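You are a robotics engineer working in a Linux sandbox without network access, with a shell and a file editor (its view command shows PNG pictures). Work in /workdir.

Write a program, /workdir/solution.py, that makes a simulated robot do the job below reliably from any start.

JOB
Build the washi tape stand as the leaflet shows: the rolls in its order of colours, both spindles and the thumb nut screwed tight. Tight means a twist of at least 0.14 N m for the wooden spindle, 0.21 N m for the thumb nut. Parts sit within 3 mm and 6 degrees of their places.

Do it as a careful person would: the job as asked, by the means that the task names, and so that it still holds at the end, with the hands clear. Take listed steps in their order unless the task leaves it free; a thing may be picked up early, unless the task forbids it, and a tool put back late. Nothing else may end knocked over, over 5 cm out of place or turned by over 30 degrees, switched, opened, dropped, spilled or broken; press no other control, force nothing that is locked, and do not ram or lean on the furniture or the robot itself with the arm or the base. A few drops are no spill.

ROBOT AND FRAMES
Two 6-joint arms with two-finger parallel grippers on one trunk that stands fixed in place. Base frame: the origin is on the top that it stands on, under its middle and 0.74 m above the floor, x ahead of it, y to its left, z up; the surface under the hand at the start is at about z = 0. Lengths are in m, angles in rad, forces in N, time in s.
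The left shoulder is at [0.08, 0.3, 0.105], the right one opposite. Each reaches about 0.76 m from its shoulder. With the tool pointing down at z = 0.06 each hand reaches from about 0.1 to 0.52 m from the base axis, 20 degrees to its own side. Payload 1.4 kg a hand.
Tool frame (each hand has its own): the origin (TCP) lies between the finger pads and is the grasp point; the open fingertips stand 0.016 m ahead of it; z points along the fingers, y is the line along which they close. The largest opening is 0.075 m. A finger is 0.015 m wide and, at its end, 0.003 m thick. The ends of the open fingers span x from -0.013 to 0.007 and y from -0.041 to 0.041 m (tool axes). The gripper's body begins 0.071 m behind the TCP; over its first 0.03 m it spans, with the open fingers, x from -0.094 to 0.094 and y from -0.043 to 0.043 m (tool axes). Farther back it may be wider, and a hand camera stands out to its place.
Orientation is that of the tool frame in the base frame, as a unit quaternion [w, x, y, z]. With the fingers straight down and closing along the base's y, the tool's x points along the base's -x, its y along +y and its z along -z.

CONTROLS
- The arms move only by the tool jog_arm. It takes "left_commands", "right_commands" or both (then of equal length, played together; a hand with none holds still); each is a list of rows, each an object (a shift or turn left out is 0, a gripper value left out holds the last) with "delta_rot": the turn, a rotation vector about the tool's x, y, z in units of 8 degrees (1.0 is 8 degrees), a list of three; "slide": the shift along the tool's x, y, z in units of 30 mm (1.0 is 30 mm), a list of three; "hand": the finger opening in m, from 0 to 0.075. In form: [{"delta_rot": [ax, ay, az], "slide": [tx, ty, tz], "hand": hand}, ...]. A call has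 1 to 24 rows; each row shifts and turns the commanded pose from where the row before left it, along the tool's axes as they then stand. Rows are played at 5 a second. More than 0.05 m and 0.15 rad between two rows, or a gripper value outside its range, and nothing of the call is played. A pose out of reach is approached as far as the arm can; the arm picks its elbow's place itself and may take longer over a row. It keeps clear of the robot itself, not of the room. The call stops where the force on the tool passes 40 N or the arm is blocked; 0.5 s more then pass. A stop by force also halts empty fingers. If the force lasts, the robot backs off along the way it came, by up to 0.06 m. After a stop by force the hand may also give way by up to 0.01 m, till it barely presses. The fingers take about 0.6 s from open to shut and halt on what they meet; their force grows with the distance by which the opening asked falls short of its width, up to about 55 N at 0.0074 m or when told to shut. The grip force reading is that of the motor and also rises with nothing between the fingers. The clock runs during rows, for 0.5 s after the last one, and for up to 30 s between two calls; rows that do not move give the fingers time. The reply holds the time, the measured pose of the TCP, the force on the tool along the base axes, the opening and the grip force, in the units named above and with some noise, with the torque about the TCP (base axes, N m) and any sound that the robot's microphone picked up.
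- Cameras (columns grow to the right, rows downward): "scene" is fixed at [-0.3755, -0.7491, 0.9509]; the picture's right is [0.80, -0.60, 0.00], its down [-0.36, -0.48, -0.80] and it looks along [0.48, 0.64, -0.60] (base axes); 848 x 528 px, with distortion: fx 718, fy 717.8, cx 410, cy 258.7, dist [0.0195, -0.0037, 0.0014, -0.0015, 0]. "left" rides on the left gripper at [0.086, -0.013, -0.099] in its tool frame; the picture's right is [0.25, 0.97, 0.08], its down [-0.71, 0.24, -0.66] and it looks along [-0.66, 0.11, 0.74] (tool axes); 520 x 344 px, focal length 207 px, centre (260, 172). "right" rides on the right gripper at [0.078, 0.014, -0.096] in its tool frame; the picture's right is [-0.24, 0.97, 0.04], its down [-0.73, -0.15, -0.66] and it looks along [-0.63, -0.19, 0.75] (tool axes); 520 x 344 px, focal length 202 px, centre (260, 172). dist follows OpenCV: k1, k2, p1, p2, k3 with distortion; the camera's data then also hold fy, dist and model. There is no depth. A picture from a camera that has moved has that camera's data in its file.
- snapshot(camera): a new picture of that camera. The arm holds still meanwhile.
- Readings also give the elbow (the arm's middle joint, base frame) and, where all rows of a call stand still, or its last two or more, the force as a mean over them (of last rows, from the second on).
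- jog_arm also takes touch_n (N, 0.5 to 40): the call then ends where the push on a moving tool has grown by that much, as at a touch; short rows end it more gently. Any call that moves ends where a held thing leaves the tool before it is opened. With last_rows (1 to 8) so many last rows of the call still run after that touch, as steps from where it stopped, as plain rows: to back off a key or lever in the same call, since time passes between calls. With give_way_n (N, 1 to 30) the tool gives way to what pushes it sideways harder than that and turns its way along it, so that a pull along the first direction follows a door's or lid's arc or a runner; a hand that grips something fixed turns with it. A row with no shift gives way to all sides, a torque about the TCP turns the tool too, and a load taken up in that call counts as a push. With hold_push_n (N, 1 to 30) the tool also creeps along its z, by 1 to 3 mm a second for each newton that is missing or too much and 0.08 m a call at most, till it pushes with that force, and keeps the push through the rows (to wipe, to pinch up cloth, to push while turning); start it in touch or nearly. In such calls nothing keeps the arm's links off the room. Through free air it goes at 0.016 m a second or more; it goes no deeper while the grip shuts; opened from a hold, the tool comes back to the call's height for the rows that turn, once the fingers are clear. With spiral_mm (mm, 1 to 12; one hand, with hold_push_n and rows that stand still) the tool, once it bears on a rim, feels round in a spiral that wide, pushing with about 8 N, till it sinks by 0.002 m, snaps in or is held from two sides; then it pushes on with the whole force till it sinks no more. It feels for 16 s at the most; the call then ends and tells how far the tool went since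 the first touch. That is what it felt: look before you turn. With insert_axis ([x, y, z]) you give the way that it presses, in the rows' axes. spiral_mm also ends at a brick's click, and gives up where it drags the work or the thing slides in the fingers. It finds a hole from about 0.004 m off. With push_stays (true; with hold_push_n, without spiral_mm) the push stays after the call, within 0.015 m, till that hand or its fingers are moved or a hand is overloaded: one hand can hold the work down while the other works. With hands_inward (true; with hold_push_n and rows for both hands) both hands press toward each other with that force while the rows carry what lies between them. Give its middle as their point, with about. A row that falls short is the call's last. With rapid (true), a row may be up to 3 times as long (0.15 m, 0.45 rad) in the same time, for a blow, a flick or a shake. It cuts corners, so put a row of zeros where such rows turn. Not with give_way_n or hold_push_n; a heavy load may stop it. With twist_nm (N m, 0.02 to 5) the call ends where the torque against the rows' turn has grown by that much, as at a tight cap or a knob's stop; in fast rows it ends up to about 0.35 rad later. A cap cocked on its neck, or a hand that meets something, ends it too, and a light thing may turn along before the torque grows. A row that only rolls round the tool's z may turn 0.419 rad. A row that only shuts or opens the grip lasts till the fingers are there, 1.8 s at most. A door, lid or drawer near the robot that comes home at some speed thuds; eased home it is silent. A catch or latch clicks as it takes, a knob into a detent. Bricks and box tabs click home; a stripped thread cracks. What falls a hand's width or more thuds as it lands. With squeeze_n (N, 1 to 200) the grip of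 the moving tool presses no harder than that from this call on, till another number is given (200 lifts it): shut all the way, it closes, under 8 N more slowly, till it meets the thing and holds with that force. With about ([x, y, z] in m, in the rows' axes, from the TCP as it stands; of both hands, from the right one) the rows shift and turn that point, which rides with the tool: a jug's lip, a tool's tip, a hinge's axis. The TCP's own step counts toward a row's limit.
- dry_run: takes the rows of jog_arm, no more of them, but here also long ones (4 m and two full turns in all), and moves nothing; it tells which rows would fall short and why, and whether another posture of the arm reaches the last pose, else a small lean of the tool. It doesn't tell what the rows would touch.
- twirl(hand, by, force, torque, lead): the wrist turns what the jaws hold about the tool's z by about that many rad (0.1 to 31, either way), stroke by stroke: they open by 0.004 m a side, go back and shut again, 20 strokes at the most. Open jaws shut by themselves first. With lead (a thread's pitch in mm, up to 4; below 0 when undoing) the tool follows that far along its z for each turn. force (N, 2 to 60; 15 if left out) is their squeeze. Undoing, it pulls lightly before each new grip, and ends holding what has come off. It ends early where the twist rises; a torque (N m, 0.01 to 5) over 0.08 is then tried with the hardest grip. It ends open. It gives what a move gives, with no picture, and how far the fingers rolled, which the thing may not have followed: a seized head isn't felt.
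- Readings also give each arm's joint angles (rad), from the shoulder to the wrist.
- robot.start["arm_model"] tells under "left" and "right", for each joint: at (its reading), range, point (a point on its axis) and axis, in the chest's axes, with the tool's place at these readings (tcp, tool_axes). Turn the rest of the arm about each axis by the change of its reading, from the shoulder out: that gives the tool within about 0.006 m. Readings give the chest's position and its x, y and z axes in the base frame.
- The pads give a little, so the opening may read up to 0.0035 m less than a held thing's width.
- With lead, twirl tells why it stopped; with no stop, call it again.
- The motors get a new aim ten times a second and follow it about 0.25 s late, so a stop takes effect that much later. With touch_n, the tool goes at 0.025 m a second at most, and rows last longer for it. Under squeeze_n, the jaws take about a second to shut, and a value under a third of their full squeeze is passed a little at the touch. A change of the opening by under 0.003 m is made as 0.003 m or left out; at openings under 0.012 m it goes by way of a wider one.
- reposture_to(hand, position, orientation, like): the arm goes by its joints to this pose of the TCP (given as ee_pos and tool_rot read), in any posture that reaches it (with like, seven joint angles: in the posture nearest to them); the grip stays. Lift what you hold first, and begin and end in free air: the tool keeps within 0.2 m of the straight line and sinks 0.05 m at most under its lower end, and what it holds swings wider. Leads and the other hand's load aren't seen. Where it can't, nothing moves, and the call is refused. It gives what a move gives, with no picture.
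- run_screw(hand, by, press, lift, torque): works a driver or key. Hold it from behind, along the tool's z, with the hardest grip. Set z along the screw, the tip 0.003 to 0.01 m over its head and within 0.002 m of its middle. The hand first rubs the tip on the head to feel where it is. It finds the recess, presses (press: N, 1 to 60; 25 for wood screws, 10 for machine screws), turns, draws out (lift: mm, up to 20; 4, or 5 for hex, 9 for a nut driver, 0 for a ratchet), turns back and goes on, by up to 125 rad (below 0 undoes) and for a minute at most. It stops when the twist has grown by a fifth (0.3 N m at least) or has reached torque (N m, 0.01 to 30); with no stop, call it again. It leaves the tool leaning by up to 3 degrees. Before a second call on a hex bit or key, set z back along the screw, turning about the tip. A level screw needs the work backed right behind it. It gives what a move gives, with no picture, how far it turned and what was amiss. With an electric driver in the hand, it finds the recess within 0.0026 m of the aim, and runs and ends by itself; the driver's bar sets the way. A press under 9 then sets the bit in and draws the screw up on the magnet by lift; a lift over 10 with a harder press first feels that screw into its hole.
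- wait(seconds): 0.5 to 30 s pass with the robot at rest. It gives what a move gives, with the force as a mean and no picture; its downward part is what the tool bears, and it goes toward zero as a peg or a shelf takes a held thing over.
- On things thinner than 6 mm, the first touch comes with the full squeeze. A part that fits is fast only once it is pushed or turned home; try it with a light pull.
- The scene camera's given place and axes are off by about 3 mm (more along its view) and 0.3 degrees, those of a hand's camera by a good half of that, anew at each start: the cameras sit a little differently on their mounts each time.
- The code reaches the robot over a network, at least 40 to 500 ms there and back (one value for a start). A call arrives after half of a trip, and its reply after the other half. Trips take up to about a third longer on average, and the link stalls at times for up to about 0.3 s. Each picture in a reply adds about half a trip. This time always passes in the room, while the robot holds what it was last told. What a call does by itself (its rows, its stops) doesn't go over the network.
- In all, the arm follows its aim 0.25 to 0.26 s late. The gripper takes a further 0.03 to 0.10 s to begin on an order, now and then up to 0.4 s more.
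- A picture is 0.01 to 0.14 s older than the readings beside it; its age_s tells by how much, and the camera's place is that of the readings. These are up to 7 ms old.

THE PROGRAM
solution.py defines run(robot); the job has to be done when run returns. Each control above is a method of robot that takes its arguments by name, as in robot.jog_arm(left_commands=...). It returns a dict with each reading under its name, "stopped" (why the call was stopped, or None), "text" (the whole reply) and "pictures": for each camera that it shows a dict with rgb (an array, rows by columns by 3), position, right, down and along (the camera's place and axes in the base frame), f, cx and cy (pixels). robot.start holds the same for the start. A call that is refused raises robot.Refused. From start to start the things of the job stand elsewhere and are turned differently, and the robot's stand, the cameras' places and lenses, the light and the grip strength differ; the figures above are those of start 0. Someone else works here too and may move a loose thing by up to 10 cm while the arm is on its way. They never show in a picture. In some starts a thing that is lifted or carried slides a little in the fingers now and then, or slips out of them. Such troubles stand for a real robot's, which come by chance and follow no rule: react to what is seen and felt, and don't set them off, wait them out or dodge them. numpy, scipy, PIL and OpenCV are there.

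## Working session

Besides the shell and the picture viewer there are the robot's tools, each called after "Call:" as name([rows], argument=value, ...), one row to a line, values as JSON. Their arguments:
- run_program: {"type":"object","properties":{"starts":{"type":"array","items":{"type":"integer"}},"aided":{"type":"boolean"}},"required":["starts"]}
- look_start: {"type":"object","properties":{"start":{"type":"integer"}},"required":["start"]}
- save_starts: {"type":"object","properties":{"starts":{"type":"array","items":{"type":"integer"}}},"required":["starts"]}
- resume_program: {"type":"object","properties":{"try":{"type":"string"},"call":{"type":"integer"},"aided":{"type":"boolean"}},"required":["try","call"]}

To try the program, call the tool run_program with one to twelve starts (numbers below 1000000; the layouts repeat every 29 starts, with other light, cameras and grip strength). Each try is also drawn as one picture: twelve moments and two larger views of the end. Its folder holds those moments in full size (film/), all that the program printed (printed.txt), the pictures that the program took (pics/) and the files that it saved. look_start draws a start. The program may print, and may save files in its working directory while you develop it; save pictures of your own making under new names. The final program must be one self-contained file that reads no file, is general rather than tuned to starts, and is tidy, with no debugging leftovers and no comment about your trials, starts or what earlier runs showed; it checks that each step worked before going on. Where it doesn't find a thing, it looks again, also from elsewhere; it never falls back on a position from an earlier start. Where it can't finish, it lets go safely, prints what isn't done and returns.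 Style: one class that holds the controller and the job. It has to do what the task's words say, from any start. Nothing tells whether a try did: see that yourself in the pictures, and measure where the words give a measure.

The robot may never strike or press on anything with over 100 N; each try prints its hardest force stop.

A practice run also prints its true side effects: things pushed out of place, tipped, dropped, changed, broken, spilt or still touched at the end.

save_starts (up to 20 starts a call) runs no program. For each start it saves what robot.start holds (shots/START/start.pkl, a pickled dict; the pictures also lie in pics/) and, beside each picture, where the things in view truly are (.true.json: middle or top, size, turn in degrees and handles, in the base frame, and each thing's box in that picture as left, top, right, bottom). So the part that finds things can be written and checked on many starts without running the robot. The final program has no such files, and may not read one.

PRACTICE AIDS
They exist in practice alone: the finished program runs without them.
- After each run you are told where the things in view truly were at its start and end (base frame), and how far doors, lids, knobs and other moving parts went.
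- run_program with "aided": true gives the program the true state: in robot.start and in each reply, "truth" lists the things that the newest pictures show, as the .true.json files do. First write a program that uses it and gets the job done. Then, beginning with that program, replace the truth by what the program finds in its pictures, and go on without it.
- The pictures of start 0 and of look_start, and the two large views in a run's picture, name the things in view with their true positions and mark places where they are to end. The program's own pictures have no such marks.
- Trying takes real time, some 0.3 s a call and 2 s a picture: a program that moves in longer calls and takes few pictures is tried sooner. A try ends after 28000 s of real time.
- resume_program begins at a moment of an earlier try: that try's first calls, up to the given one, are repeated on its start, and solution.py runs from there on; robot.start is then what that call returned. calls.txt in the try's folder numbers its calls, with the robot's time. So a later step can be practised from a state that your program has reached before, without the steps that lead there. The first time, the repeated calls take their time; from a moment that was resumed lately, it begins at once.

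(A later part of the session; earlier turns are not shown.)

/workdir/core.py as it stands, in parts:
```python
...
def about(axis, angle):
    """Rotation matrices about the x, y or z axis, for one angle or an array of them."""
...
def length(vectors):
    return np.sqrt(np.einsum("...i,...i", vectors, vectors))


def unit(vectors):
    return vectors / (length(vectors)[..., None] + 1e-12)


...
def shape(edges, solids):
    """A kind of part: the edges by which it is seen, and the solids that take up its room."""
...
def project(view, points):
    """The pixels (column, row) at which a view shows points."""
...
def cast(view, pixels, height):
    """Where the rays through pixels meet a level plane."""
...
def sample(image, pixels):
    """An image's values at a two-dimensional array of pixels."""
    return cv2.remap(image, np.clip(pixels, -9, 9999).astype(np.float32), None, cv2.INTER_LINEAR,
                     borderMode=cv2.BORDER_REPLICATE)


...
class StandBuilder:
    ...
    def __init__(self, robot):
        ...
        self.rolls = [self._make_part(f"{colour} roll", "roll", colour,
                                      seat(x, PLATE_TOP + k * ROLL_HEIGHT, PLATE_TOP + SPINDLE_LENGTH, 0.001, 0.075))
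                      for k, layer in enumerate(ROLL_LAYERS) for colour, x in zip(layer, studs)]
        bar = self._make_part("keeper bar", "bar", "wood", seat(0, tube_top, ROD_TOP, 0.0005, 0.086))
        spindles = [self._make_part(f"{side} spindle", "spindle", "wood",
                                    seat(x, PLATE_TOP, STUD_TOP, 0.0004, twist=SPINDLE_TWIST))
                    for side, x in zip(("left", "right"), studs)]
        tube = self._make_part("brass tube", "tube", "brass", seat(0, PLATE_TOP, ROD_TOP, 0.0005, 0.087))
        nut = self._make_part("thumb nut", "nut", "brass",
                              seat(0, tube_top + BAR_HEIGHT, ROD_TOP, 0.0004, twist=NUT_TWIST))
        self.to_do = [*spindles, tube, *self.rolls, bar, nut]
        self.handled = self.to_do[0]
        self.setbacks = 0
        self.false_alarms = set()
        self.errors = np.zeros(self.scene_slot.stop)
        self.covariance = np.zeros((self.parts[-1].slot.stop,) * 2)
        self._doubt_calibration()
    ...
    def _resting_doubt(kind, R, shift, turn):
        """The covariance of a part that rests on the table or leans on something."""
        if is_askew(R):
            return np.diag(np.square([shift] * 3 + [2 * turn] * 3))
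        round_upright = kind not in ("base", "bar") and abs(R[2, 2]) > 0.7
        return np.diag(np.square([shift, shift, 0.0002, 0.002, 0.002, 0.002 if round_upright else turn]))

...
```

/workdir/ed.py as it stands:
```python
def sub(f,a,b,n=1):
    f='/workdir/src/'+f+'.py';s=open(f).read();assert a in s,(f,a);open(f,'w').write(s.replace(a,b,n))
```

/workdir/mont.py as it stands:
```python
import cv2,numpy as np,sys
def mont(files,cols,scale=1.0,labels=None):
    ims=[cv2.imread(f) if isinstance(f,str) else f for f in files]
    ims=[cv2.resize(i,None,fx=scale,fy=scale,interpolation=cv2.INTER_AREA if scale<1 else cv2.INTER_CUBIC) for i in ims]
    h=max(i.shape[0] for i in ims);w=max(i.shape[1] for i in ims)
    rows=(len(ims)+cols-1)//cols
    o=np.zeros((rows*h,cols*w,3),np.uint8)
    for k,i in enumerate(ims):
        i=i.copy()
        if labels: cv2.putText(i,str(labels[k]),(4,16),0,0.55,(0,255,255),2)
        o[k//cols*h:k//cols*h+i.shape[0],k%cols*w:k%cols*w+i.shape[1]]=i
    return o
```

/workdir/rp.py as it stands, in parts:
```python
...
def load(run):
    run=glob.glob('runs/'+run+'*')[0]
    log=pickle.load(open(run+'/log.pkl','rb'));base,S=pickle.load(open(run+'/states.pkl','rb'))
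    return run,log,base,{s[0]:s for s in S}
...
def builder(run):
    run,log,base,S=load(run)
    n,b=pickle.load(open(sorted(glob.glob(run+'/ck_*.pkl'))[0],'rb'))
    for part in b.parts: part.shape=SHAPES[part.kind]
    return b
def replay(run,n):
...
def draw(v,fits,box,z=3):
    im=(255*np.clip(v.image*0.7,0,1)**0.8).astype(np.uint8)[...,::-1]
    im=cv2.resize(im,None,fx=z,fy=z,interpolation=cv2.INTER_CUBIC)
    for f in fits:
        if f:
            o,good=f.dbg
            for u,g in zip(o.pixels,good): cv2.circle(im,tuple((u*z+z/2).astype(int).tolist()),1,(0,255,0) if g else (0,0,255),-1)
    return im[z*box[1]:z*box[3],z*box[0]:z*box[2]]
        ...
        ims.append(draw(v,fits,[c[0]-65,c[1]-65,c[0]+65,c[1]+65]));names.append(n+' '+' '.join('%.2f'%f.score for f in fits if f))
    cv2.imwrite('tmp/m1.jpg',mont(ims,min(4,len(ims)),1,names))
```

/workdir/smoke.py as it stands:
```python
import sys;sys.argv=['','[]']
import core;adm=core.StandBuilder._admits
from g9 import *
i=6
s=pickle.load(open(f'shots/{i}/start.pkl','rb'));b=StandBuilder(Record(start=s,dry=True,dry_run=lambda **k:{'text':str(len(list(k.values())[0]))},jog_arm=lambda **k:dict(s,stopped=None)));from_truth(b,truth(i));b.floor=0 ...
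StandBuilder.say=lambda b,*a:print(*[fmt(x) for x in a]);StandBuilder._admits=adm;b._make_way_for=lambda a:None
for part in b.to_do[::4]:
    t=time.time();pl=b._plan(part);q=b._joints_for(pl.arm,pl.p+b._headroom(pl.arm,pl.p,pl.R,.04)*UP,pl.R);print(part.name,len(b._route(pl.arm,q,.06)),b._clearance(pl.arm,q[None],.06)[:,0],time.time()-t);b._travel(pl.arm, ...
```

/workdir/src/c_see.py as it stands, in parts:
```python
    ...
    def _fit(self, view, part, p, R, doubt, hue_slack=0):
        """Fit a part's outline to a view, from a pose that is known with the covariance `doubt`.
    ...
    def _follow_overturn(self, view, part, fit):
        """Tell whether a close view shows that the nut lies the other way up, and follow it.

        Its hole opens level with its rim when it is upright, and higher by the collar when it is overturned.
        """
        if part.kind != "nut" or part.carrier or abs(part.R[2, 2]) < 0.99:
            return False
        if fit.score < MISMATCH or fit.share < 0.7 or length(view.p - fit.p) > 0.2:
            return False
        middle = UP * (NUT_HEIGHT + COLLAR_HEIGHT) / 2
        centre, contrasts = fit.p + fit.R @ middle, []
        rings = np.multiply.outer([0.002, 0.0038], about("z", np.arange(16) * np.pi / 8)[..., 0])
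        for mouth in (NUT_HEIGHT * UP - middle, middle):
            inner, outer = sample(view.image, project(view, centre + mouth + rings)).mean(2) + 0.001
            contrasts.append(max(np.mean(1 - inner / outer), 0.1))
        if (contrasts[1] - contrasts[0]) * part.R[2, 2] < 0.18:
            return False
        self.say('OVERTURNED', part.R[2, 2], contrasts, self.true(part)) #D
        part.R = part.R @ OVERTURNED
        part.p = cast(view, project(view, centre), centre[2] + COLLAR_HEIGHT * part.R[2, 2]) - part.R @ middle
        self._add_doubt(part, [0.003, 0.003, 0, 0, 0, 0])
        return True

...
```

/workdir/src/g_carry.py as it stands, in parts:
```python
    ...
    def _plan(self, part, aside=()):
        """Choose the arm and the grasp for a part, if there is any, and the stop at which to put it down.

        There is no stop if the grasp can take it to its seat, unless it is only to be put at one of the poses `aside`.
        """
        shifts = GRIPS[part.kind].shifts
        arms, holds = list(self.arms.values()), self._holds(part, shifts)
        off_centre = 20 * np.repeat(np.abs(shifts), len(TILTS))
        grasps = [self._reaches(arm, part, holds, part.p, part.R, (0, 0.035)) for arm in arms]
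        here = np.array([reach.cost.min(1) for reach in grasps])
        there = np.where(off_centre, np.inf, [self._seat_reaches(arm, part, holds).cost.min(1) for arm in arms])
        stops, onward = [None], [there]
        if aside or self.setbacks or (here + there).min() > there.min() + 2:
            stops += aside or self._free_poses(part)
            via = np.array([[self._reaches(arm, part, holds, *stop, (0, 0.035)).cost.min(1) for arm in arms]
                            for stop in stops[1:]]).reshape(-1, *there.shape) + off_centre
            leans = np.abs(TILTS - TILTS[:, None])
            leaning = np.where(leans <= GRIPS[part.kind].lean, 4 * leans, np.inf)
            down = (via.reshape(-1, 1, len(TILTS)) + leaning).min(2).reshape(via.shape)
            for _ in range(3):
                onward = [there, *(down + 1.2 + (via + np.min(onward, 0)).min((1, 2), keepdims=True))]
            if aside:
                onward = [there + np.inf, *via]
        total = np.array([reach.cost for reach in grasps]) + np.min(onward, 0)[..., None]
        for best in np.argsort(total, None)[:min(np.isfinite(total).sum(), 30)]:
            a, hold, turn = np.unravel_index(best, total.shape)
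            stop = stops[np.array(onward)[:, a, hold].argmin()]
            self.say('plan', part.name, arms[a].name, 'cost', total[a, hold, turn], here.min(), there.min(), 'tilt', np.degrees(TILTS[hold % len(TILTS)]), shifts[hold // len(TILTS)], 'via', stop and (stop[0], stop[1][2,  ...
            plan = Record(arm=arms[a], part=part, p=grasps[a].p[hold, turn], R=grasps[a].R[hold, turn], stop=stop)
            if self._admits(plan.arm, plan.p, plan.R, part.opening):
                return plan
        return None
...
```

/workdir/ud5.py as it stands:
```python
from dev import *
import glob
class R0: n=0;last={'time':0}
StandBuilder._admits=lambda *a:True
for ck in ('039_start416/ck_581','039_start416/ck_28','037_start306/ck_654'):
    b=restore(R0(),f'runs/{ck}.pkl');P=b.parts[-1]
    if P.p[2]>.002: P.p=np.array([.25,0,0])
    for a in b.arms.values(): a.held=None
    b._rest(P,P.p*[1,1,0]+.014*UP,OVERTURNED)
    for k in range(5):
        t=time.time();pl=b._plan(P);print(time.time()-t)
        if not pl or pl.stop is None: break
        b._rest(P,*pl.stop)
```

```bash
cd /workdir && for r in 440 441 442 443; do echo == $r; grep -h "ROUND\|AGAIN\|OVERT\| OK \|SETBACK\|LOST\|plan th\|lean\|set down\|Trace" runs/040_start$r/out.txt | sed 's/thumb nut//; s/cost.*tilt/tilt/' | cut -c1-130; done
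```

```text
== 440
#28 48s == ROUND 0
#28 48s plan  left tilt -0.00 0 via None
#36 87s OK 0 (T [265.0 36.0 23.0] -13 0)
#39 94s == ROUND 1
#49 110s AGAIN  ([412.8 -135.8 7.0] 0.00) (([363.0 -114.0 57.0] 58))
#49 110s plan  right tilt -7.00 0 via ([0.22 0.02 0.00] 1.00)
#52 130s OVERTURNED 1.00 (0.32 0.60) (T [363.0 -114.0 40.0] 66 58)
#53 132s plan  right tilt -142.00 -0.01 via ([0.15 -0.06 0.01] 0.00)
#66 154s lean -0.17 42.49
#69 157s set down [151.4 -56.2 16.0] [0.86 0.47 -0.17] [-0.30 -0.10 0.40]
#70 159s plan  left tilt -52.00 0 via ([0.14 -0.10 0.00] 1.00)
#86 190s lean -0.17 42.53
#89 193s set down [141.2 -103.1 1.1] [-0.14 -0.08 0.99] [1.1 -0.1 3.6]
#90 194s plan  left tilt -0.00 0 via None
#100 209s OK 0 (T [145.0 -103.0 22.0] 107 0)
#103 216s == ROUND 2
#142 293s AGAIN  ([309.0 -220.0 13.7] 90.00) (([310.0 -221.0 5.0] 90))
#142 293s plan  right tilt -52.00 0 via ([0.17 -0.04 0.00] 1.00)
#157 345s lean -0.09 45.88
#160 348s set down [174.9 -36.7 2.6] [0.01 -0.00 1.00] [-1.8 -0.3 3.4]
#161 350s plan  left tilt -0.00 0 via None
#174 370s OK 0 (T [177.0 -38.0 23.0] -165 0)
#177 377s == ROUND 3
#214 447s AGAIN  ([386.9 -38.3 7.0] 0.00) (([244.0 -52.0 86.0] 43))
#214 447s plan  left tilt -7.00 0 via None
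#216 480s OVERTURNED 1.00 (0.24 0.75) (T [244.0 -52.0 69.0] 105 43)
#217 482s plan  right tilt 135.00 -0.01 via ([0.28 -0.05 0.01] 0.00)
#231 510s lean 0.17 35.05
#234 513s set down [280.1 -52.5 15.5] [0.84 -0.51 -0.16] [1.6 -0.2 -0.1]
#235 515s plan  right tilt -52.00 0 via ([0.20 0.06 0.00] 1.00)
#249 542s lean -0.17 42.12
#252 545s set down [205.0 56.3 1.3] [0.03 0.13 0.99] [-0.1 -0.5 2.7]
#253 546s plan  left tilt -0.00 0 via None
#264 565s OK 0 (T [210.0 54.0 26.0] 56 0)
#267 570s == ROUND 4
#277 585s AGAIN  ([201.7 -68.0 7.0] 0.00) (([203.0 -71.0 -2.0] 180))
#277 585s plan  left tilt -0.00 0 via None
#279 598s OVERTURNED 1.00 (0.25 0.71) (T [203.0 -71.0 -9.0] 3 180)
#280 599s plan  left tilt 135.00 -0.01 via ([0.18 -0.04 0.01] 0.00)
#293 621s lean 0.17 35.36
#296 624s set down [175.9 -35.1 14.7] [-0.87 -0.47 -0.16] [-0.20 0.50 0.40]
#297 625s plan  left tilt -52.00 0 via ([0.16 -0.06 0.00] 1.00)
#313 653s lean -0.17 41.94
#316 656s set down [157.7 -54.0 0.9] [-0.07 -0.13 0.99] [0.40 0.40 0.20]
#317 658s plan  left tilt -0.00 0 via None
#328 671s OK 0 (T [162.0 -56.0 24.0] -81 0)
#331 676s == ROUND 5
#342 695s AGAIN  ([314.5 -21.0 7.0] 0.00) (([317.0 -24.0 -2.0] 180))
#342 695s plan  left tilt 7.00 0 via None
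#353 721s OK 0 (T [318.0 -26.0 28.0] 158 179)
== 441
#32 83s == ROUND 0
#32 83s plan  left tilt 7.00 0 via None
#42 92s OK 0 (T [13.0 133.0 33.0] 13 0)
#45 98s == ROUND 1
#55 116s AGAIN  ([329.7 -29.3 7.0] 0.01) (([322.0 -32.0 20.0] 180))
#64 144s AGAIN blue roll ([321.6 -42.8 7.5] 0.01) (([322.0 -32.0 20.0] 180))
#72 160s AGAIN  ([324.4 -28.1 18.4] 6.02) (([322.0 -32.0 20.0] 180))
#72 160s plan  left tilt -7.00 0 via None
#74 176s OVERTURNED 0.99 (0.17 0.54) (T [322.0 -32.0 13.0] 74 180)
#75 178s plan  left tilt -142.00 -0.01 via ([0.29 -0.13 0.01] 0.00)
#85 201s lean -0.17 42.14
#88 204s set down [296.8 -135.4 16.9] [0.85 -0.51 -0.15] [-0.4 1.1 0.7]
#89 205s plan  right tilt -52.00 0 via ([0.25 -0.01 0.00] 1.00)
#105 235s lean -0.09 46.31
#108 238s set down [253.7 -9.8 0.1] [-0.05 0.10 0.99] [-0.2 0.3 1.1]
#109 239s plan  left tilt -0.00 0 via None
#122 261s OK 0 (T [253.0 -15.0 31.0] 4 0)
#125 266s == ROUND 2
#135 278s AGAIN  ([181.9 167.1 7.0] 0.01) (([181.0 163.0 5.0] 180))
#135 278s plan  left tilt -0.00 0 via None
#137 291s OVERTURNED 1.00 (0.29 0.56) (T [181.0 163.0 -2.0] 145 180)
#138 292s plan  left tilt 170.00 -0.01 via ([0.16 -0.14 0.01] -1.00)
#148 310s lean 0.00 9.47
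#151 313s set down [157.6 -135.9 14.6] [0.00 -0.00 -1.00] [-0.10 -0.50 0.40]
#152 314s plan  right tilt -142.00 -0.01 via ([0.29 -0.13 0.01] 0.00)
#167 346s lean -0.17 41.82
#170 349s set down [294.2 -131.9 15.6] [0.83 -0.52 -0.20] [-0.20 0.00 1.00]
#171 350s plan  right tilt -52.00 0 via ([0.36 0.12 0.00] 1.00)
#185 373s lean -0.17 42.12
#188 376s set down [364.1 119.1 1.2] [-0.05 0.14 0.99] [-0.50 -0.50 0.70]
#189 377s plan  left tilt -0.00 0 via None
#202 398s OK 0 (T [361.0 115.0 30.0] -30 1)
#205 402s == ROUND 3
#215 416s AGAIN  ([212.9 -78.4 7.0] 0.00) (([241.0 4.0 73.0] 30))
#215 416s plan  left tilt 7.00 0 via None
#217 431s OVERTURNED 1.00 (0.19 0.39) (T [241.0 4.0 58.0] -30 30)
#218 433s plan  left tilt -142.00 -0.01 via ([0.28 -0.15 0.01] 0.00)
#228 452s lean -0.17 42.08
#231 455s set down [277.7 -150.7 15.3] [0.84 -0.51 -0.16] [-0.30 0.20 0.00]
#232 456s plan  right tilt -52.00 0 via ([0.14 -0.09 0.00] 1.00)
#236 472s SETBACK RuntimeError('the  is not where it was')
#273 546s AGAIN  ([293.7 -135.8 13.7] 90.01) (([291.0 -140.0 12.0] 90))
#273 546s plan  right tilt -52.00 0 via ([0.36 0.12 0.00] 1.00)
#287 597s lean -0.17 42.41
#290 600s set down [364.3 117.2 1.8] [-0.07 0.14 0.99] [0.50 0.50 0.40]
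#291 601s plan  left tilt -0.00 0 via None
#305 624s OK 1 (T [362.0 111.0 28.0] 42 1)
#308 632s == ROUND 4
#318 649s AGAIN  ([409.0 181.7 7.0] 0.00) (([411.0 174.0 5.0] 180))
#318 649s plan  left tilt -21.00 0 via None
#320 671s OVERTURNED 1.00 (0.10 0.52) (T [411.0 174.0 -2.0] 62 180)
#321 672s plan  left tilt -142.00 -0.01 via ([0.38 0.08 0.01] 0.00)
#332 694s lean -0.17 41.97
#335 697s set down [380.7 78.8 15.2] [-0.02 -0.99 -0.16] [-0.60 0.30 0.30]
#336 699s plan  left tilt -80.00 -0.01 via ([0.36 0.11 0.01] 0.00)
#350 723s lean 0.00 8.37
#353 726s set down [363.5 114.1 12.7] [0.02 1.00 0.00] [-0.10 -1.00 0.30]
#354 727s plan  left tilt -60.00 0 via None
#365 743s OK 0 (T [361.0 116.0 26.0] -2 90)
#369 752s == ROUND 5
#379 764s AGAIN  ([133.5 173.7 7.0] 0.02) (([140.0 135.0 90.0] 27))
#379 764s plan  left tilt -0.00 0 via None
#381 780s OVERTURNED 1.00 (0.31 0.55) (T [140.0 135.0 75.0] -140 27)
#382 782s plan  left tilt -170.00 -0.01 via ([0.36 0.18 0.01] -1.00)
#393 802s lean 0.00 9.72
#396 804s set down [364.3 183.0 12.5] [0.00 -0.00 -1.00] [-0.9 0.3 2.2]
#397 806s plan  left tilt -142.00 -0.01 via ([0.28 -0.15 0.01] 0.00)
#410 827s lean -0.17 42.00
#413 830s set down [278.1 -151.0 15.3] [0.84 -0.52 -0.16] [0.00 -0.60 0.80]
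#414 831s plan  right tilt -52.00 0 via ([0.36 0.18 0.00] 1.00)
#429 862s lean -0.17 42.10
#432 865s set down [364.2 182.5 1.7] [-0.03 0.14 0.99] [0.30 0.80 -0.20]
#433 866s plan  left tilt -0.00 0 via None
#447 888s OK 0 (T [365.0 174.0 31.0] 113 0)
== 442
#28 48s == ROUND 0
#28 48s plan  left tilt -7.00 0 via None
#39 88s OK 0 (T [423.0 67.0 19.0] 33 1)
#42 96s == ROUND 1
#52 111s AGAIN  ([336.3 40.2 13.8] 89.99) (([324.0 44.0 5.0] 90))
#61 132s AGAIN brass tube ([375.2 20.9 7.0] 90.00) (([324.0 44.0 5.0] 90))
#61 132s plan  right tilt -80.00 0 via ([0.23 -0.07 0.01] 0.00)
#77 173s lean 0.00 9.56
#80 177s set down [229.1 -68.3 13.9] [0.85 -0.52 -0.00] [-0.60 -0.20 0.70]
#81 178s plan  right tilt -52.00 0 via ([0.22 0.28 0.00] 1.00)
#92 198s lean -0.17 41.89
#95 201s set down [220.1 283.0 0.4] [0.05 0.18 0.98] [-0.9 -2.0 4.1]
#96 202s plan  left tilt -0.00 0 via None
#100 215s OVERTURNED 1.00 (0.34 0.68) (T [210.0 287.0 -9.0] -92 180)
#101 217s plan  left tilt -142.00 -0.01 via ([0.21 -0.15 0.01] 0.00)
#114 239s lean -0.09 46.68
#117 242s set down [214.5 -150.3 14.3] [0.85 -0.52 -0.08] [-0.1 0.4 1.2]
#118 243s plan  right tilt -52.00 0 via ([0.22 0.28 0.00] 1.00)
#133 274s lean -0.17 40.53
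#136 277s set down [219.7 278.8 1.4] [0.04 0.17 0.98] [0.2 -2.6 3.0]
#137 278s plan  left tilt -0.00 0 via None
#151 300s OK 0 (T [213.0 279.0 24.0] 0 1)
#154 304s == ROUND 2
#164 323s AGAIN  ([189.1 199.9 7.0] 0.01) (([203.0 297.0 67.0] 30))
#164 323s plan  left tilt 7.00 0 via None
#166 336s OVERTURNED 1.00 (0.47 0.67) (T [203.0 297.0 52.0] -3 30)
#167 338s plan  left tilt -142.00 -0.01 via ([0.21 -0.15 0.01] 0.00)
#180 360s lean -0.17 41.82
#183 364s set down [215.7 -151.4 14.7] [0.84 -0.51 -0.17] [0.60 0.70 0.60]
#184 365s plan  right tilt -52.00 0 via ([0.28 -0.01 0.00] 1.00)
#200 395s lean -0.17 41.81
#203 398s set down [285.1 -11.3 0.6] [-0.08 0.14 0.99] [0.1 -1.3 2.9]
#204 399s plan  left tilt -0.00 0 via None
#218 421s OK 0 (T [277.0 -7.0 22.0] -15 1)
#221 426s == ROUND 3
#231 442s AGAIN  ([350.3 -159.0 7.0] 0.00) (([344.0 -157.0 -2.0] 0))
#231 442s plan  right tilt -7.00 0 via ([0.17 0.09 0.00] 1.00)
#245 475s lean 0.00 7.36
#248 478s set down [173.4 87.9 -0.2] [-0.01 0.00 1.00] [0.1 -0.3 6.9]
#249 479s plan  left tilt -0.00 0 via None
#263 503s OK 0 (T [167.0 89.0 25.0] 124 0)
#266 508s == ROUND 4
#276 522s AGAIN  ([209.0 303.1 7.0] 0.00) (([200.0 304.0 -2.0] 180))
#276 522s plan  left tilt -0.00 0 via None
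#278 535s OVERTURNED 1.00 (0.29 0.66) (T [200.0 304.0 -9.0] -81 180)
#279 537s plan  left tilt -142.00 -0.01 via ([0.21 -0.15 0.01] 0.00)
#292 561s lean -0.17 42.06
#295 564s set down [214.2 -149.9 14.7] [0.84 -0.51 -0.16] [0.1 -1.1 1.4]
#296 565s plan  right tilt -52.00 0 via ([0.27 -0.12 0.00] 1.00)
#309 592s lean -0.17 41.95
#312 595s set down [268.4 -119.3 1.0] [0.15 0.08 0.99] [1.1 -0.2 1.3]
#313 596s plan  left tilt -0.00 0 via None
#325 616s OK 0 (T [261.0 -119.0 19.0] -98 1)
#328 624s == ROUND 5
#339 640s AGAIN  ([186.1 156.5 7.0] 0.01) (([177.0 157.0 -2.0] 180))
#339 640s plan  left tilt 7.00 0 via None
#341 655s OVERTURNED 1.00 (0.32 0.62) (T [177.0 157.0 -9.0] -158 180)
#342 657s plan  left tilt -142.00 -0.01 via ([0.32 -0.13 0.01] 0.00)
#355 678s lean -0.17 41.96
#358 681s set down [317.0 -129.7 15.4] [-0.02 -0.99 -0.15] [-0.30 0.60 1.00]
#359 683s plan  right tilt -52.00 0 via ([0.27 -0.12 0.00] 1.00)
#370 709s lean -0.17 42.37
#373 712s set down [268.3 -118.7 -0.1] [0.10 0.09 0.99] [-3.3 -4.3 8.7]
#374 714s plan  left tilt 7.00 0 via None
#388 736s OK 0 (T [263.0 -114.0 20.0] -90 1)
== 443
#33 92s == ROUND 0
#33 92s plan  left tilt -0.00 0 via None
#43 104s OK 0 (T [181.0 202.0 27.0] -178 0)
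#46 110s == ROUND 1
#56 124s AGAIN  ([213.9 223.9 7.0] 0.00) (([167.0 209.0 87.0] 34))
#56 124s plan  left tilt -0.00 0 via None
#58 138s SETBACK RuntimeError('the  is not where it was')
#68 159s AGAIN  ([157.6 234.0 7.0] 0.01) (([160.0 231.0 1.0] 180))
#68 159s plan  left tilt 7.00 0 via None
#70 171s OVERTURNED 1.00 (0.36 0.74) (T [160.0 231.0 -6.0] 71 180)
#71 173s plan  left tilt -142.00 -0.01 via ([0.13 0.09 0.01] 0.00)
#85 198s lean -0.17 39.52
#88 202s set down [134.1 87.5 15.6] [0.84 -0.52 -0.18] [-0.2 -0.1 2.1]
#89 203s plan  left tilt -52.00 0 via ([0.22 0.02 0.00] 1.00)
#101 226s lean -0.17 42.04
#104 230s set down [219.3 21.5 1.0] [0.11 -0.11 0.99] [-0.60 0.30 0.50]
#105 232s plan  left tilt -0.00 0 via None
#117 249s OK 1 (T [226.0 21.0 28.0] 120 1)
#120 258s == ROUND 2
#130 275s AGAIN  ([165.5 230.7 7.0] 0.00) (([169.0 226.0 1.0] 180))
#130 275s plan  left tilt -0.00 0 via None
#132 288s OVERTURNED 1.00 (0.32 0.79) (T [169.0 226.0 -6.0] 42 180)
#141 304s AGAIN orange roll ([113.9 512.7 7.5] 0.02) (([169.0 226.0 1.0] 180))
#141 304s plan  left tilt -142.00 -0.01 via ([0.13 0.09 0.01] 0.00)
#154 335s lean -0.17 42.56
#157 338s set down [135.8 89.4 16.0] [0.85 -0.52 -0.13] [1.1 0.1 0.8]
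#158 340s plan  right tilt -52.00 0 via ([0.25 0.07 0.00] 1.00)
#172 371s lean -0.17 42.38
#175 375s set down [254.9 71.0 0.4] [-0.04 0.14 0.99] [0.50 -1.00 0.30]
#176 376s plan  left tilt -0.00 0 via None
#190 400s OK 0 (T [257.0 71.0 25.0] -103 0)
#193 407s == ROUND 3
#203 421s AGAIN  ([335.6 169.7 7.0] 0.00) (([344.0 172.0 2.0] 175))
#211 445s AGAIN left spindle ([354.0 82.0 14.0] 89.98) (([344.0 172.0 2.0] 175))
#211 445s plan  left tilt -0.00 0 via None
#213 464s OVERTURNED 1.00 (0.24 0.78) (T [344.0 172.0 -6.0] 165 175)
#214 466s plan  left tilt -170.00 -0.01 via ([0.16 0.06 0.01] -1.00)
#227 487s lean 0.00 10.20
#230 491s set down [155.7 56.3 10.9] [-0.00 0.00 -1.00] [0.3 -1.1 1.7]
#231 492s plan  left tilt -142.00 -0.01 via ([0.13 0.09 0.01] 0.00)
#244 516s lean -0.09 47.73
#247 520s set down [136.0 89.6 14.1] [0.85 -0.52 -0.04] [0.3 1.3 1.3]
#248 521s plan  right tilt -52.00 0 via ([0.20 0.02 0.00] 1.00)
#262 552s lean -0.17 41.89
#265 556s set down [204.6 26.6 1.9] [0.03 0.13 0.99] [-0.20 0.70 0.80]
#266 558s plan  left tilt -0.00 0 via None
#277 579s OK 0 (T [209.0 25.0 26.0] 150 0)
#281 597s == ROUND 4
#292 620s AGAIN  ([154.0 119.6 7.0] 0.02) (([159.0 120.0 1.0] 0))
#292 620s plan  left tilt -0.00 0 via None
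#305 651s OK 0 (T [158.0 122.0 28.0] 23 1)
#308 659s == ROUND 5
#319 678s AGAIN  ([153.2 314.6 9.7] 25.07) (([159.0 314.0 6.0] 156))
#319 678s plan  left tilt -7.00 0 via None
#334 709s lean -0.00 14.54
#337 712s set down [139.6 89.3 0.7] [-0.00 0.00 1.00] [-0.4 0.6 3.7]
#338 714s plan  left tilt -7.00 0 via None
#339 714s SETBACK RuntimeError('no grasp takes the  to its place')
#349 735s AGAIN keeper bar ([141.0 88.9 5.0] 0.04) (([158.0 314.0 1.0] 180))
#349 735s plan  left tilt 7.00 0 via None
#350 735s SETBACK RuntimeError('no grasp takes the  to its place')
#360 756s AGAIN  ([155.6 315.8 7.0] 0.00) (([158.0 314.0 1.0] 180))
#360 756s plan  left tilt 7.00 0 via None
#361 756s plan  left tilt 7.00 0 via None
#362 756s plan  left tilt 14.00 0 via None
#368 773s OVERTURNED 1.00 (0.26 0.69) (T [158.0 314.0 -6.0] -83 180)
#369 775s plan  left tilt -142.00 -0.01 via ([0.19 0.35 0.01] 0.00)
#383 800s lean -0.17 42.08
#386 804s set down [188.9 353.5 15.9] [0.02 0.99 -0.15] [0.90 -0.40 0.90]
#387 805s plan  left tilt -52.00 0 via ([0.25 0.06 0.00] 1.00)
#398 832s lean -0.09 46.46
#401 836s set down [252.3 55.1 0.1] [-0.05 -0.04 1.00] [0.2 -1.3 0.2]
#402 838s plan  left tilt -0.00 0 via None
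#414 856s OK 2 (T [257.0 56.0 26.0] 150 1)
```

```bash
cd /workdir && export OMP_NUM_THREADS=1 OPENBLAS_NUM_THREADS=1; cat > ud6.py <<'E'
from rp import *
import re
ring=about('z',np.arange(16)*np.pi/8)[...,0]
res=[]
for d in sorted(glob.glob('runs/0[234][0-9]_*')):
    run=d[5:]
    if int(run[:3])<26 or not os.path.exists(d+'/states.pkl') or not glob.glob(d+'/ck_*.pkl'): continue
    _,log,base,S=load(run)
    tr=[(k+base,t) for k,l in enumerate(log) for t in l[2].get('truth') or [] if 'thumb' in t['name']]
    for n,s in S.items():
        if 'thumb nut' not in s[4]: continue
        p,R=s[4]['thumb nut'];mid=p+R[:,2]*.007
        if length(p-s[1])>0.21 or abs(mid[2]-.007)>0.002 or abs(R[2,2])<.99 or s[6].get('thumb nut',0)<0.45: continue
        nx=[t for k,t in tr if k>=n]
        if not nx: continue
        b,v,sc=replay(run,n);P=b.parts[-1]
        if R[2,2]<0:
            c=p+R[:,2]*.009;P.R=np.eye(3);P.p=cast(v,project(v,c),.009)-.009*UP
        f=b._fit(v,P,P.p,P.R,b._resting_doubt('nut',P.R,.002,.03),9)
        if not f or f.share<.7: continue
        c=f.p+.009*UP;g=b._fit(v,P,cast(v,project(v,c),.005)+.009*UP,OVERTURNED,b._resting_doubt('nut',P.R,.002,.03),9)
        u=np.clip(project(v,c).astype(int),50,[470,294]);v=Record(p=v.p,R=v.R,focal=v.focal,centre=v.centre-(u-50),dist=None,image=v.image[u[1]-50:u[1]+50,u[0]-50:u[0]+50].copy())
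        res.append((run,n,nx[0]['tilt']>45,v,c,g.p-.009*UP,f.score,g.score))
pickle.dump(res,open('tmp/ud6.pkl','wb'))
E
python3 ud6.py; cat > ud7.py <<'E'
from rp import *
res=pickle.load(open('tmp/ud6.pkl','rb'));ring=about('z',np.arange(16)*np.pi/8)[...,0]
T=np.array([r[2] for r in res]);ang=np.array([np.degrees(np.arccos(unit(r[3].p-r[4])[2])) for r in res])
def con(v,c,h,radii):
    inner,outer=sample(v.image,project(v,c+h*UP+np.array(radii)[:,None,None]*ring)).mean(2)+.001
    return np.mean(1-inner/outer)
for radii in ((.002,.0038),(.0022,.0034),(.0018,.0032)):
  for which in (4,5):
    A=np.array([[max(con(r[3],r[which],h,radii),.1) for h in (.005,.009)] for r in res]);d=A[:,1]-A[:,0]
    print(radii,which,'up',(~T).sum(),np.sort(d[~T])[-6:],'down',T.sum(),np.sort(d[T])[:10])
for r,a in zip(res,ang):
    A=[con(r[3],r[4],h,(.002,.0038)) for h in (.003,.005,.007,.009,.011)]
    if r[2] and A[3]-A[1]<.22 or not r[2] and A[3]-A[1]>-.12: print(r[0],r[1],r[2],'%.0f'%a,np.array(A),np.array(r[6:]))
E
python3 ud7.py
```

```text
(0.002, 0.0038) 4 up 335 [-0.06 -0.05 -0.01 -0.01 -0.    0.02] down 66 [-0.01 -0.01 -0.01 -0.01 -0.01 -0.01 -0.   -0.   -0.   -0.  ]
(0.002, 0.0038) 5 up 335 [-0.01 -0.01  0.    0.    0.06  0.81] down 66 [-0.01 -0.01 -0.01 -0.   -0.    0.    0.    0.    0.01  0.01]
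(0.0022, 0.0034) 4 up 335 [-0.01 -0.01 -0.01 -0.    0.    0.01] down 66 [-0.01 -0.01 -0.01 -0.01 -0.01 -0.01 -0.   -0.   -0.   -0.  ]
(0.0022, 0.0034) 5 up 335 [0.   0.   0.   0.   0.04 0.75] down 66 [-0.01 -0.01 -0.01 -0.01 -0.   -0.    0.    0.    0.    0.01]
(0.0018, 0.0032) 4 up 335 [-0.02 -0.01 -0.   -0.    0.    0.01] down 66 [-0.01 -0.01 -0.01 -0.    0.    0.    0.    0.    0.    0.01]
(0.0018, 0.0032) 5 up 335 [0.   0.   0.05 0.05 0.07 0.8 ] down 66 [-0.01 -0.   -0.    0.    0.01  0.01  0.01  0.01  0.01  0.01]
032_start227 565 False 7 [0.85 0.86 0.85 0.82 0.77] [0.98 0.98]
032_start227 567 False 9 [0.88 0.9  0.87 0.82 0.72] [0.98 0.95]
034_start222 328 False 9 [0.72 0.73 0.69 0.61 0.51] [0.89 0.75]
039_start416 606 True 23 [0.18 0.36 0.48 0.47 0.36] [0.87 0.9 ]
039_start430 569 False 2 [0.54 0.53 0.53 0.53 0.52] [1. 1.]
039_start430 571 False 3 [0.66 0.66 0.66 0.65 0.64] [1. 1.]
040_start440 55 True 6 [0.45 0.47 0.48 0.48 0.46] [1. 1.]
040_start440 57 True 8 [0.51 0.55 0.58 0.57 0.54] [0.99 1.  ]
040_start440 222 True 76 [ 0.11 -0.07  0.16 -0.37 -2.58] [0.53 0.93]
040_start440 284 True 77 [-0.04 -0.04  0.24 -0.04  0.01] [0.61 0.93]
040_start441 34 False 23 [0.08 0.27 0.35 0.29 0.19] [0.84 0.84]
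040_start441 156 True 3 [0.39 0.4  0.4  0.4  0.39] [1. 1.]
040_start441 158 True 5 [0.39 0.4  0.41 0.41 0.4 ] [1. 1.]
040_start441 217 True 23 [0.06 0.19 0.32 0.39 0.36] [0.81 0.9 ]
040_start441 220 True 5 [0.3  0.31 0.31 0.31 0.31] [0.98 0.98]
040_start441 222 True 6 [0.37 0.37 0.37 0.36 0.34] [0.56 0.56]
040_start441 323 True 4 [0.42 0.43 0.43 0.42 0.42] [1. 1.]
040_start441 325 True 5 [0.42 0.43 0.44 0.44 0.43] [0.64 0.61]
040_start441 384 True 21 [0.17 0.34 0.47 0.52 0.47] [0.75 0.83]
040_start441 399 True 3 [0.45 0.45 0.45 0.45 0.44] [1. 1.]
040_start441 401 True 5 [0.48 0.49 0.5  0.49 0.48] [0.85 0.87]
040_start442 103 True 3 [0.64 0.64 0.63 0.63 0.62] [1. 1.]
040_start442 105 True 4 [0.74 0.75 0.76 0.75 0.74] [1. 1.]
040_start442 166 True 23 [0.25 0.47 0.63 0.67 0.53] [0.83 0.85]
040_start442 169 True 4 [0.65 0.65 0.65 0.64 0.63] [1. 1.]
040_start442 171 True 4 [0.71 0.73 0.73 0.73 0.72] [1. 1.]
040_start442 281 True 4 [0.66 0.67 0.67 0.66 0.65] [1. 1.]
040_start442 283 True 4 [0.75 0.75 0.76 0.75 0.74] [1. 1.]
040_start442 344 True 4 [0.64 0.65 0.65 0.65 0.64] [1. 1.]
040_start442 346 True 4 [0.69 0.7  0.69 0.68 0.66] [1. 1.]
040_start443 74 True 6 [0.58 0.61 0.64 0.64 0.62] [0.94 0.95]
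040_start443 76 True 7 [0.5  0.57 0.61 0.63 0.63] [0.96 1.  ]
040_start443 143 True 6 [0.7  0.72 0.74 0.74 0.72] [1. 1.]
040_start443 145 True 7 [0.62 0.67 0.7  0.71 0.7 ] [0.96 1.  ]
040_start443 233 True 6 [0.69 0.72 0.73 0.74 0.72] [1. 1.]
040_start443 235 True 7 [0.64 0.68 0.7  0.71 0.7 ] [0.96 0.98]
040_start443 365 True 19 [0.32 0.53 0.68 0.71 0.58] [0.87 0.89]
040_start443 372 True 5 [0.76 0.78 0.78 0.77 0.76] [1. 1.]
040_start443 374 True 7 [0.63 0.68 0.71 0.73 0.71] [0.96 1.  ]
```

```bash
cd /workdir && export OMP_NUM_THREADS=1 OPENBLAS_NUM_THREADS=1; grep -A14 "ROUND 5" runs/040_start440/out.txt | cut -c1-150; python3 - <<'E'
from rp import *
res=pickle.load(open('tmp/ud6.pkl','rb'));ring=about('z',np.arange(16)*np.pi/8)[...,0]
def con(v,c,h,radii):
    inner,outer=sample(v.image,project(v,c+h*UP+np.array(radii)[:,None,None]*ring)).mean(2)+.001
    return np.mean(1-inner/outer)
for r in res:
    if r[0]=='040_start440' and r[1]>340 or r[0]=='040_start441' and r[1]<40: print(r[:3],np.array([con(r[3],r[4],h,(.002,.0038)) for h in (.003,.005,.007,.009,.011)]),r[6:])
print([n for n in load('040_start440')[3] if n>340],[n for n in load('040_start441')[3] if n<45])
E
```

```text
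#331 676s == ROUND 5
#333 679s == STEP again thumb nut
#342 695s find thumb nut 4 0.73 [314.5 -21.0 -0.0] [0.00 -0.00 1.00]
#342 695s AGAIN thumb nut ([314.5 -21.0 7.0] 0.00) (([317.0 -24.0 -2.0] 180))
#342 695s plan thumb nut left cost 2.55 0.63 1.84 tilt 7.00 0 via None
#344 713s  look 8 base 0.97 ()
#346 715s  look 4 base None ()
#351 720s seized 26.90 [-1.7 -0.0 19.7] [0.5 -1.4 -1.5]
#353 721s  look 6 base None () held 0.78 [-2.5 -0.2 18.7] [6.1 0.1]
#353 721s OK 0 (T [318.0 -26.0 28.0] 158 179)
#356 728s DROPPED thumb nut [167.3 21.3 86.3]
MEM 402 CPU 280
('040_start441', 34, False) [0.08 0.27 0.35 0.29 0.19] (np.float64(0.8408590886838725), np.float64(0.8389735550876306))
('040_start441', 36, False) [ 0.09  0.11  0.08 -0.06 -0.12] (np.float64(0.738743749213798), np.float64(0.7306471919031815))
[344, 346, 353] [34, 36, 42]
```

```bash
cd /workdir && export OMP_NUM_THREADS=1 OPENBLAS_NUM_THREADS=1; python3 - <<'E'
from rp import *
ring=about('z',np.arange(16)*np.pi/8)[...,0]
def con(v,c,h,radii):
    inner,outer=sample(v.image,project(v,c+h*UP+np.array(radii)[:,None,None]*ring)).mean(2)+.001
    return np.mean(1-inner/outer)
ims=[];names=[]
for run,n in (('040_start440',344),('040_start440',346),('040_start441',34),('040_start441',36)):
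    b,v,sc=replay(run,n);P=b.parts[-1]
    f=b._fit(v,P,P.p,P.R,b._resting_doubt('nut',P.R,.002,.03),9)
    print(n,sc['thumb nut'],f.share,P.p,length(P.p-v.p),np.degrees(np.arccos(unit(v.p-P.p)[2])),np.array([con(v,f.p+.009*UP,h,(.002,.0038)) for h in (.003,.005,.007,.009,.011)]))
    h=36;c=np.clip(project(v,P.p+P.R@P.shape.middle).astype(int),h,[520-h,344-h]).tolist()
    for F in ([],[f]): ims.append(draw(v,F,[c[0]-h,c[1]-h,c[0]+h,c[1]+h],z=4));names.append(run[-3:]+':%d'%n)
cv2.imwrite('tmp/m1.jpg',mont(ims,4,1,names))
E
```

```text
344 0.9176153142774227 0.5268975407706288 [ 0.31 -0.02 -0.  ] 0.19429575552978762 21.70613660476096 [0.08 0.16 0.3  0.38 0.32]
346 0.7669915400334084 0.5523702947293307 [ 0.32 -0.02 -0.  ] 0.15950665364841793 26.72414711630204 [0.15 0.23 0.42 0.56 0.44]
34 0.8270815176457326 0.9999999999814307 [0.01 0.14 0.  ] 0.19009815660059756 22.187662794784984 [0.08 0.27 0.35 0.29 0.19]
36 0.7388274793998647 0.9999999999842222 [0.01 0.14 0.  ] 0.15923088618083495 27.321329273173212 [ 0.09  0.11  0.08 -0.06 -0.12]
```

View /workdir/tmp/m1.jpg

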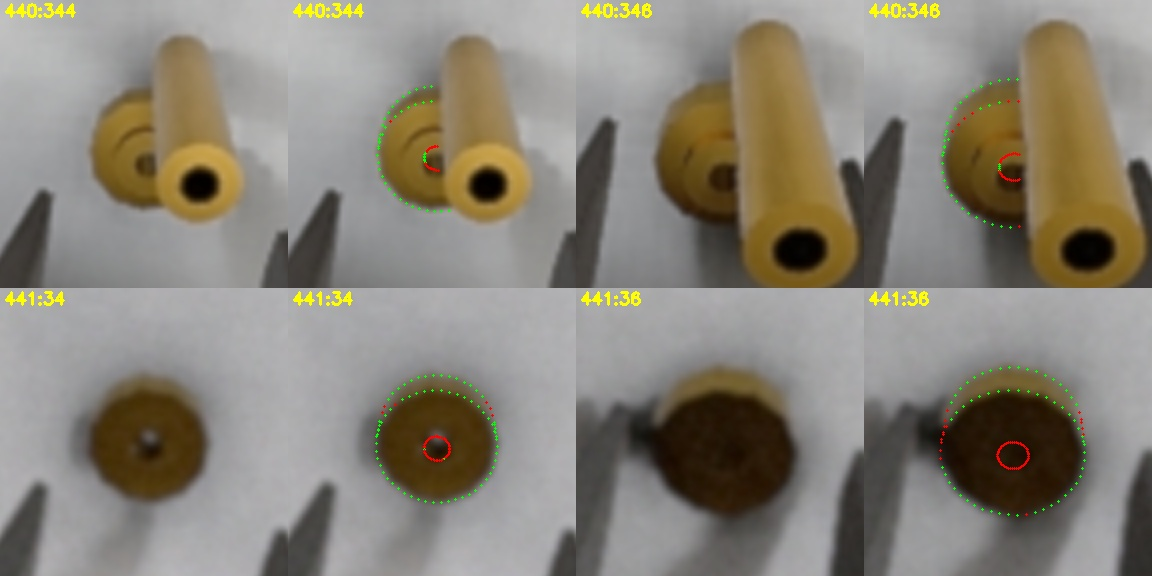

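```bash
cd /workdir && export OMP_NUM_THREADS=1 OPENBLAS_NUM_THREADS=1; python3 - <<'E'
from ed import sub
sub('c_see','fit.share < 0.7 or length(view.p - fit.p) > 0.2','fit.share < 0.5 or length(view.p - fit.p) > 0.2')
sub('g_carry','''        There is no stop if the grasp can take it to its seat, unless it is only to be put at one of the poses `aside`.
''','''        There is no stop if the grasp can take it to its seat, unless it is only to be put at one of the poses `aside`.
        The nut first has to lie flat, where it shows which way up it is.
''')
sub('g_carry','''        if aside or self.setbacks or (here + there).min() > there.min() + 2:
''','''        must_stop = aside or (part.kind == "nut" and part.R[2, 2] < 0.99)
        if must_stop or self.setbacks or (here + there).min() > there.min() + 2:
''')
sub('g_carry','''            if aside:
                onward = [there + np.inf, *via]
''','''            if must_stop:
                onward = [there + np.inf, *(via if aside else onward[1:])]
''')
E
python3 build.py; python3 smoke.py; python3 ud5.py; sed -n '/def _plan(self/,/return None/p' src/g_carry.py; sed -i "s/^KINDS=.*/KINDS=('nut',)/" drop2.py; cp drop2.py solution.py
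```

```text
unused own in _relative_motion
plan left spindle right cost 9.63 0.24 3.55 tilt 90.00 0 via ([0.32 -0.18 0.01] 0.00)
left spindle 2 [0.05 0.02 0.05  inf] 8.80709981918335
plan teal roll left cost 1.68 0.83 0.35 tilt 14.00 0 via None
teal roll 1 [0.04 0.03 0.02  inf] 0.5386137962341309
plan purple roll right cost 1.25 0.71 0.26 tilt 14.00 0 via None
bending route 79.09
purple roll 4 [0.04 0.03 0.03  inf] 3.4752426147460938
bending route 79.06
plan thumb nut left cost 2.20 0.45 1.68 tilt 7.00 0 via None
thumb nut 3 [0.04 0.03 0.03  inf] 0.8313651084899902
#0 0s plan thumb nut right cost 10.94 0.33 1.85 tilt -142.00 -0.01 via ([0.13 -0.09 0.01] 0.00)
7.812238454818726
#0 0s plan thumb nut left cost 6.29 0.25 1.85 tilt -52.00 0 via ([0.22 -0.01 0.00] 1.00)
7.683215141296387
#0 0s plan thumb nut left cost 2.05 0.20 1.85 tilt -0.00 0 via None
0.4953644275665283
#0 0s plan thumb nut right cost 11.60 0.34 1.67 tilt -142.00 -0.01 via ([0.20 0.24 0.01] 0.00)
7.524158716201782
#0 0s plan thumb nut left cost 6.73 0.32 1.67 tilt -52.00 0 via ([0.14 -0.02 0.00] 1.00)
7.5308921337127686
#0 0s plan thumb nut left cost 1.87 0.20 1.67 tilt -0.00 0 via None
0.6974942684173584
#0 0s plan thumb nut right cost 11.91 0.34 2.41 tilt 135.00 -0.01 via ([0.25 -0.05 0.01] 0.00)
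8.586837530136108
#0 0s plan thumb nut right cost 7.09 0.30 2.43 tilt -52.00 0 via ([0.14 0.07 0.00] 1.00)
8.59933352470398
#0 0s plan thumb nut left cost 2.59 0.23 2.36 tilt -7.00 0 via None
4.558652639389038
    def _plan(self, part, aside=()):
        """Choose the arm and the grasp for a part, if there is any, and the stop at which to put it down.

        There is no stop if the grasp can take it to its seat, unless it is only to be put at one of the poses `aside`.
        The nut first has to lie flat, where it shows which way up it is.
        """
        shifts = GRIPS[part.kind].shifts
        arms, holds = list(self.arms.values()), self._holds(part, shifts)
        off_centre = 20 * np.repeat(np.abs(shifts), len(TILTS))
        grasps = [self._reaches(arm, part, holds, part.p, part.R, (0, 0.035)) for arm in arms]
        here = np.array([reach.cost.min(1) for reach in grasps])
        there = np.where(off_centre, np.inf, [self._seat_reaches(arm, part, holds).cost.min(1) for arm in arms])
        stops, onward = [None], [there]
        must_stop = aside or (part.kind == "nut" and part.R[2, 2] < 0.99)
        if must_stop or self.setbacks or (here + there).min() > there.min() + 2:
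            stops += aside or self._free_poses(part)
            via = np.array([[self._reaches(arm, part, holds, *stop, (0, 0.035)).cost.min(1) for arm in arms]
                            for stop in stops[1:]]).reshape(-1, *there.shape) + off_centre
            leans = np.abs(TILTS - TILTS[:, None])
            leaning = np.where(leans <= GRIPS[part.kind].lean, 4 * leans, np.inf)
            down = (via.reshape(-1, 1, len(TILTS)) + leaning).min(2).reshape(via.shape)
            for _ in range(3):
                onward = [there, *(down + 1.2 + (via + np.min(onward, 0)).min((1, 2), keepdims=True))]
            if must_stop:
                onward = [there + np.inf, *(via if aside else onward[1:])]
        total = np.array([reach.cost for reach in grasps]) + np.min(onward, 0)[..., None]
        for best in np.argsort(total, None)[:min(np.isfinite(total).sum(), 30)]:
            a, hold, turn = np.unravel_index(best, total.shape)
            stop = stops[np.array(onward)[:, a, hold].argmin()]
            self.say('plan', part.name, arms[a].name, 'cost', total[a, hold, turn], here.min(), there.min(), 'tilt', np.degrees(TILTS[hold % len(TILTS)]), shifts[hold // len(TILTS)], 'via', stop and (stop[0], stop[1][2, 2])) #D
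            plan = Record(arm=arms[a], part=part, p=grasps[a].p[hold, turn], R=grasps[a].R[hold, turn], stop=stop)
            if self._admits(plan.arm, plan.p, plan.R, part.opening):
                return plan
        return None
```

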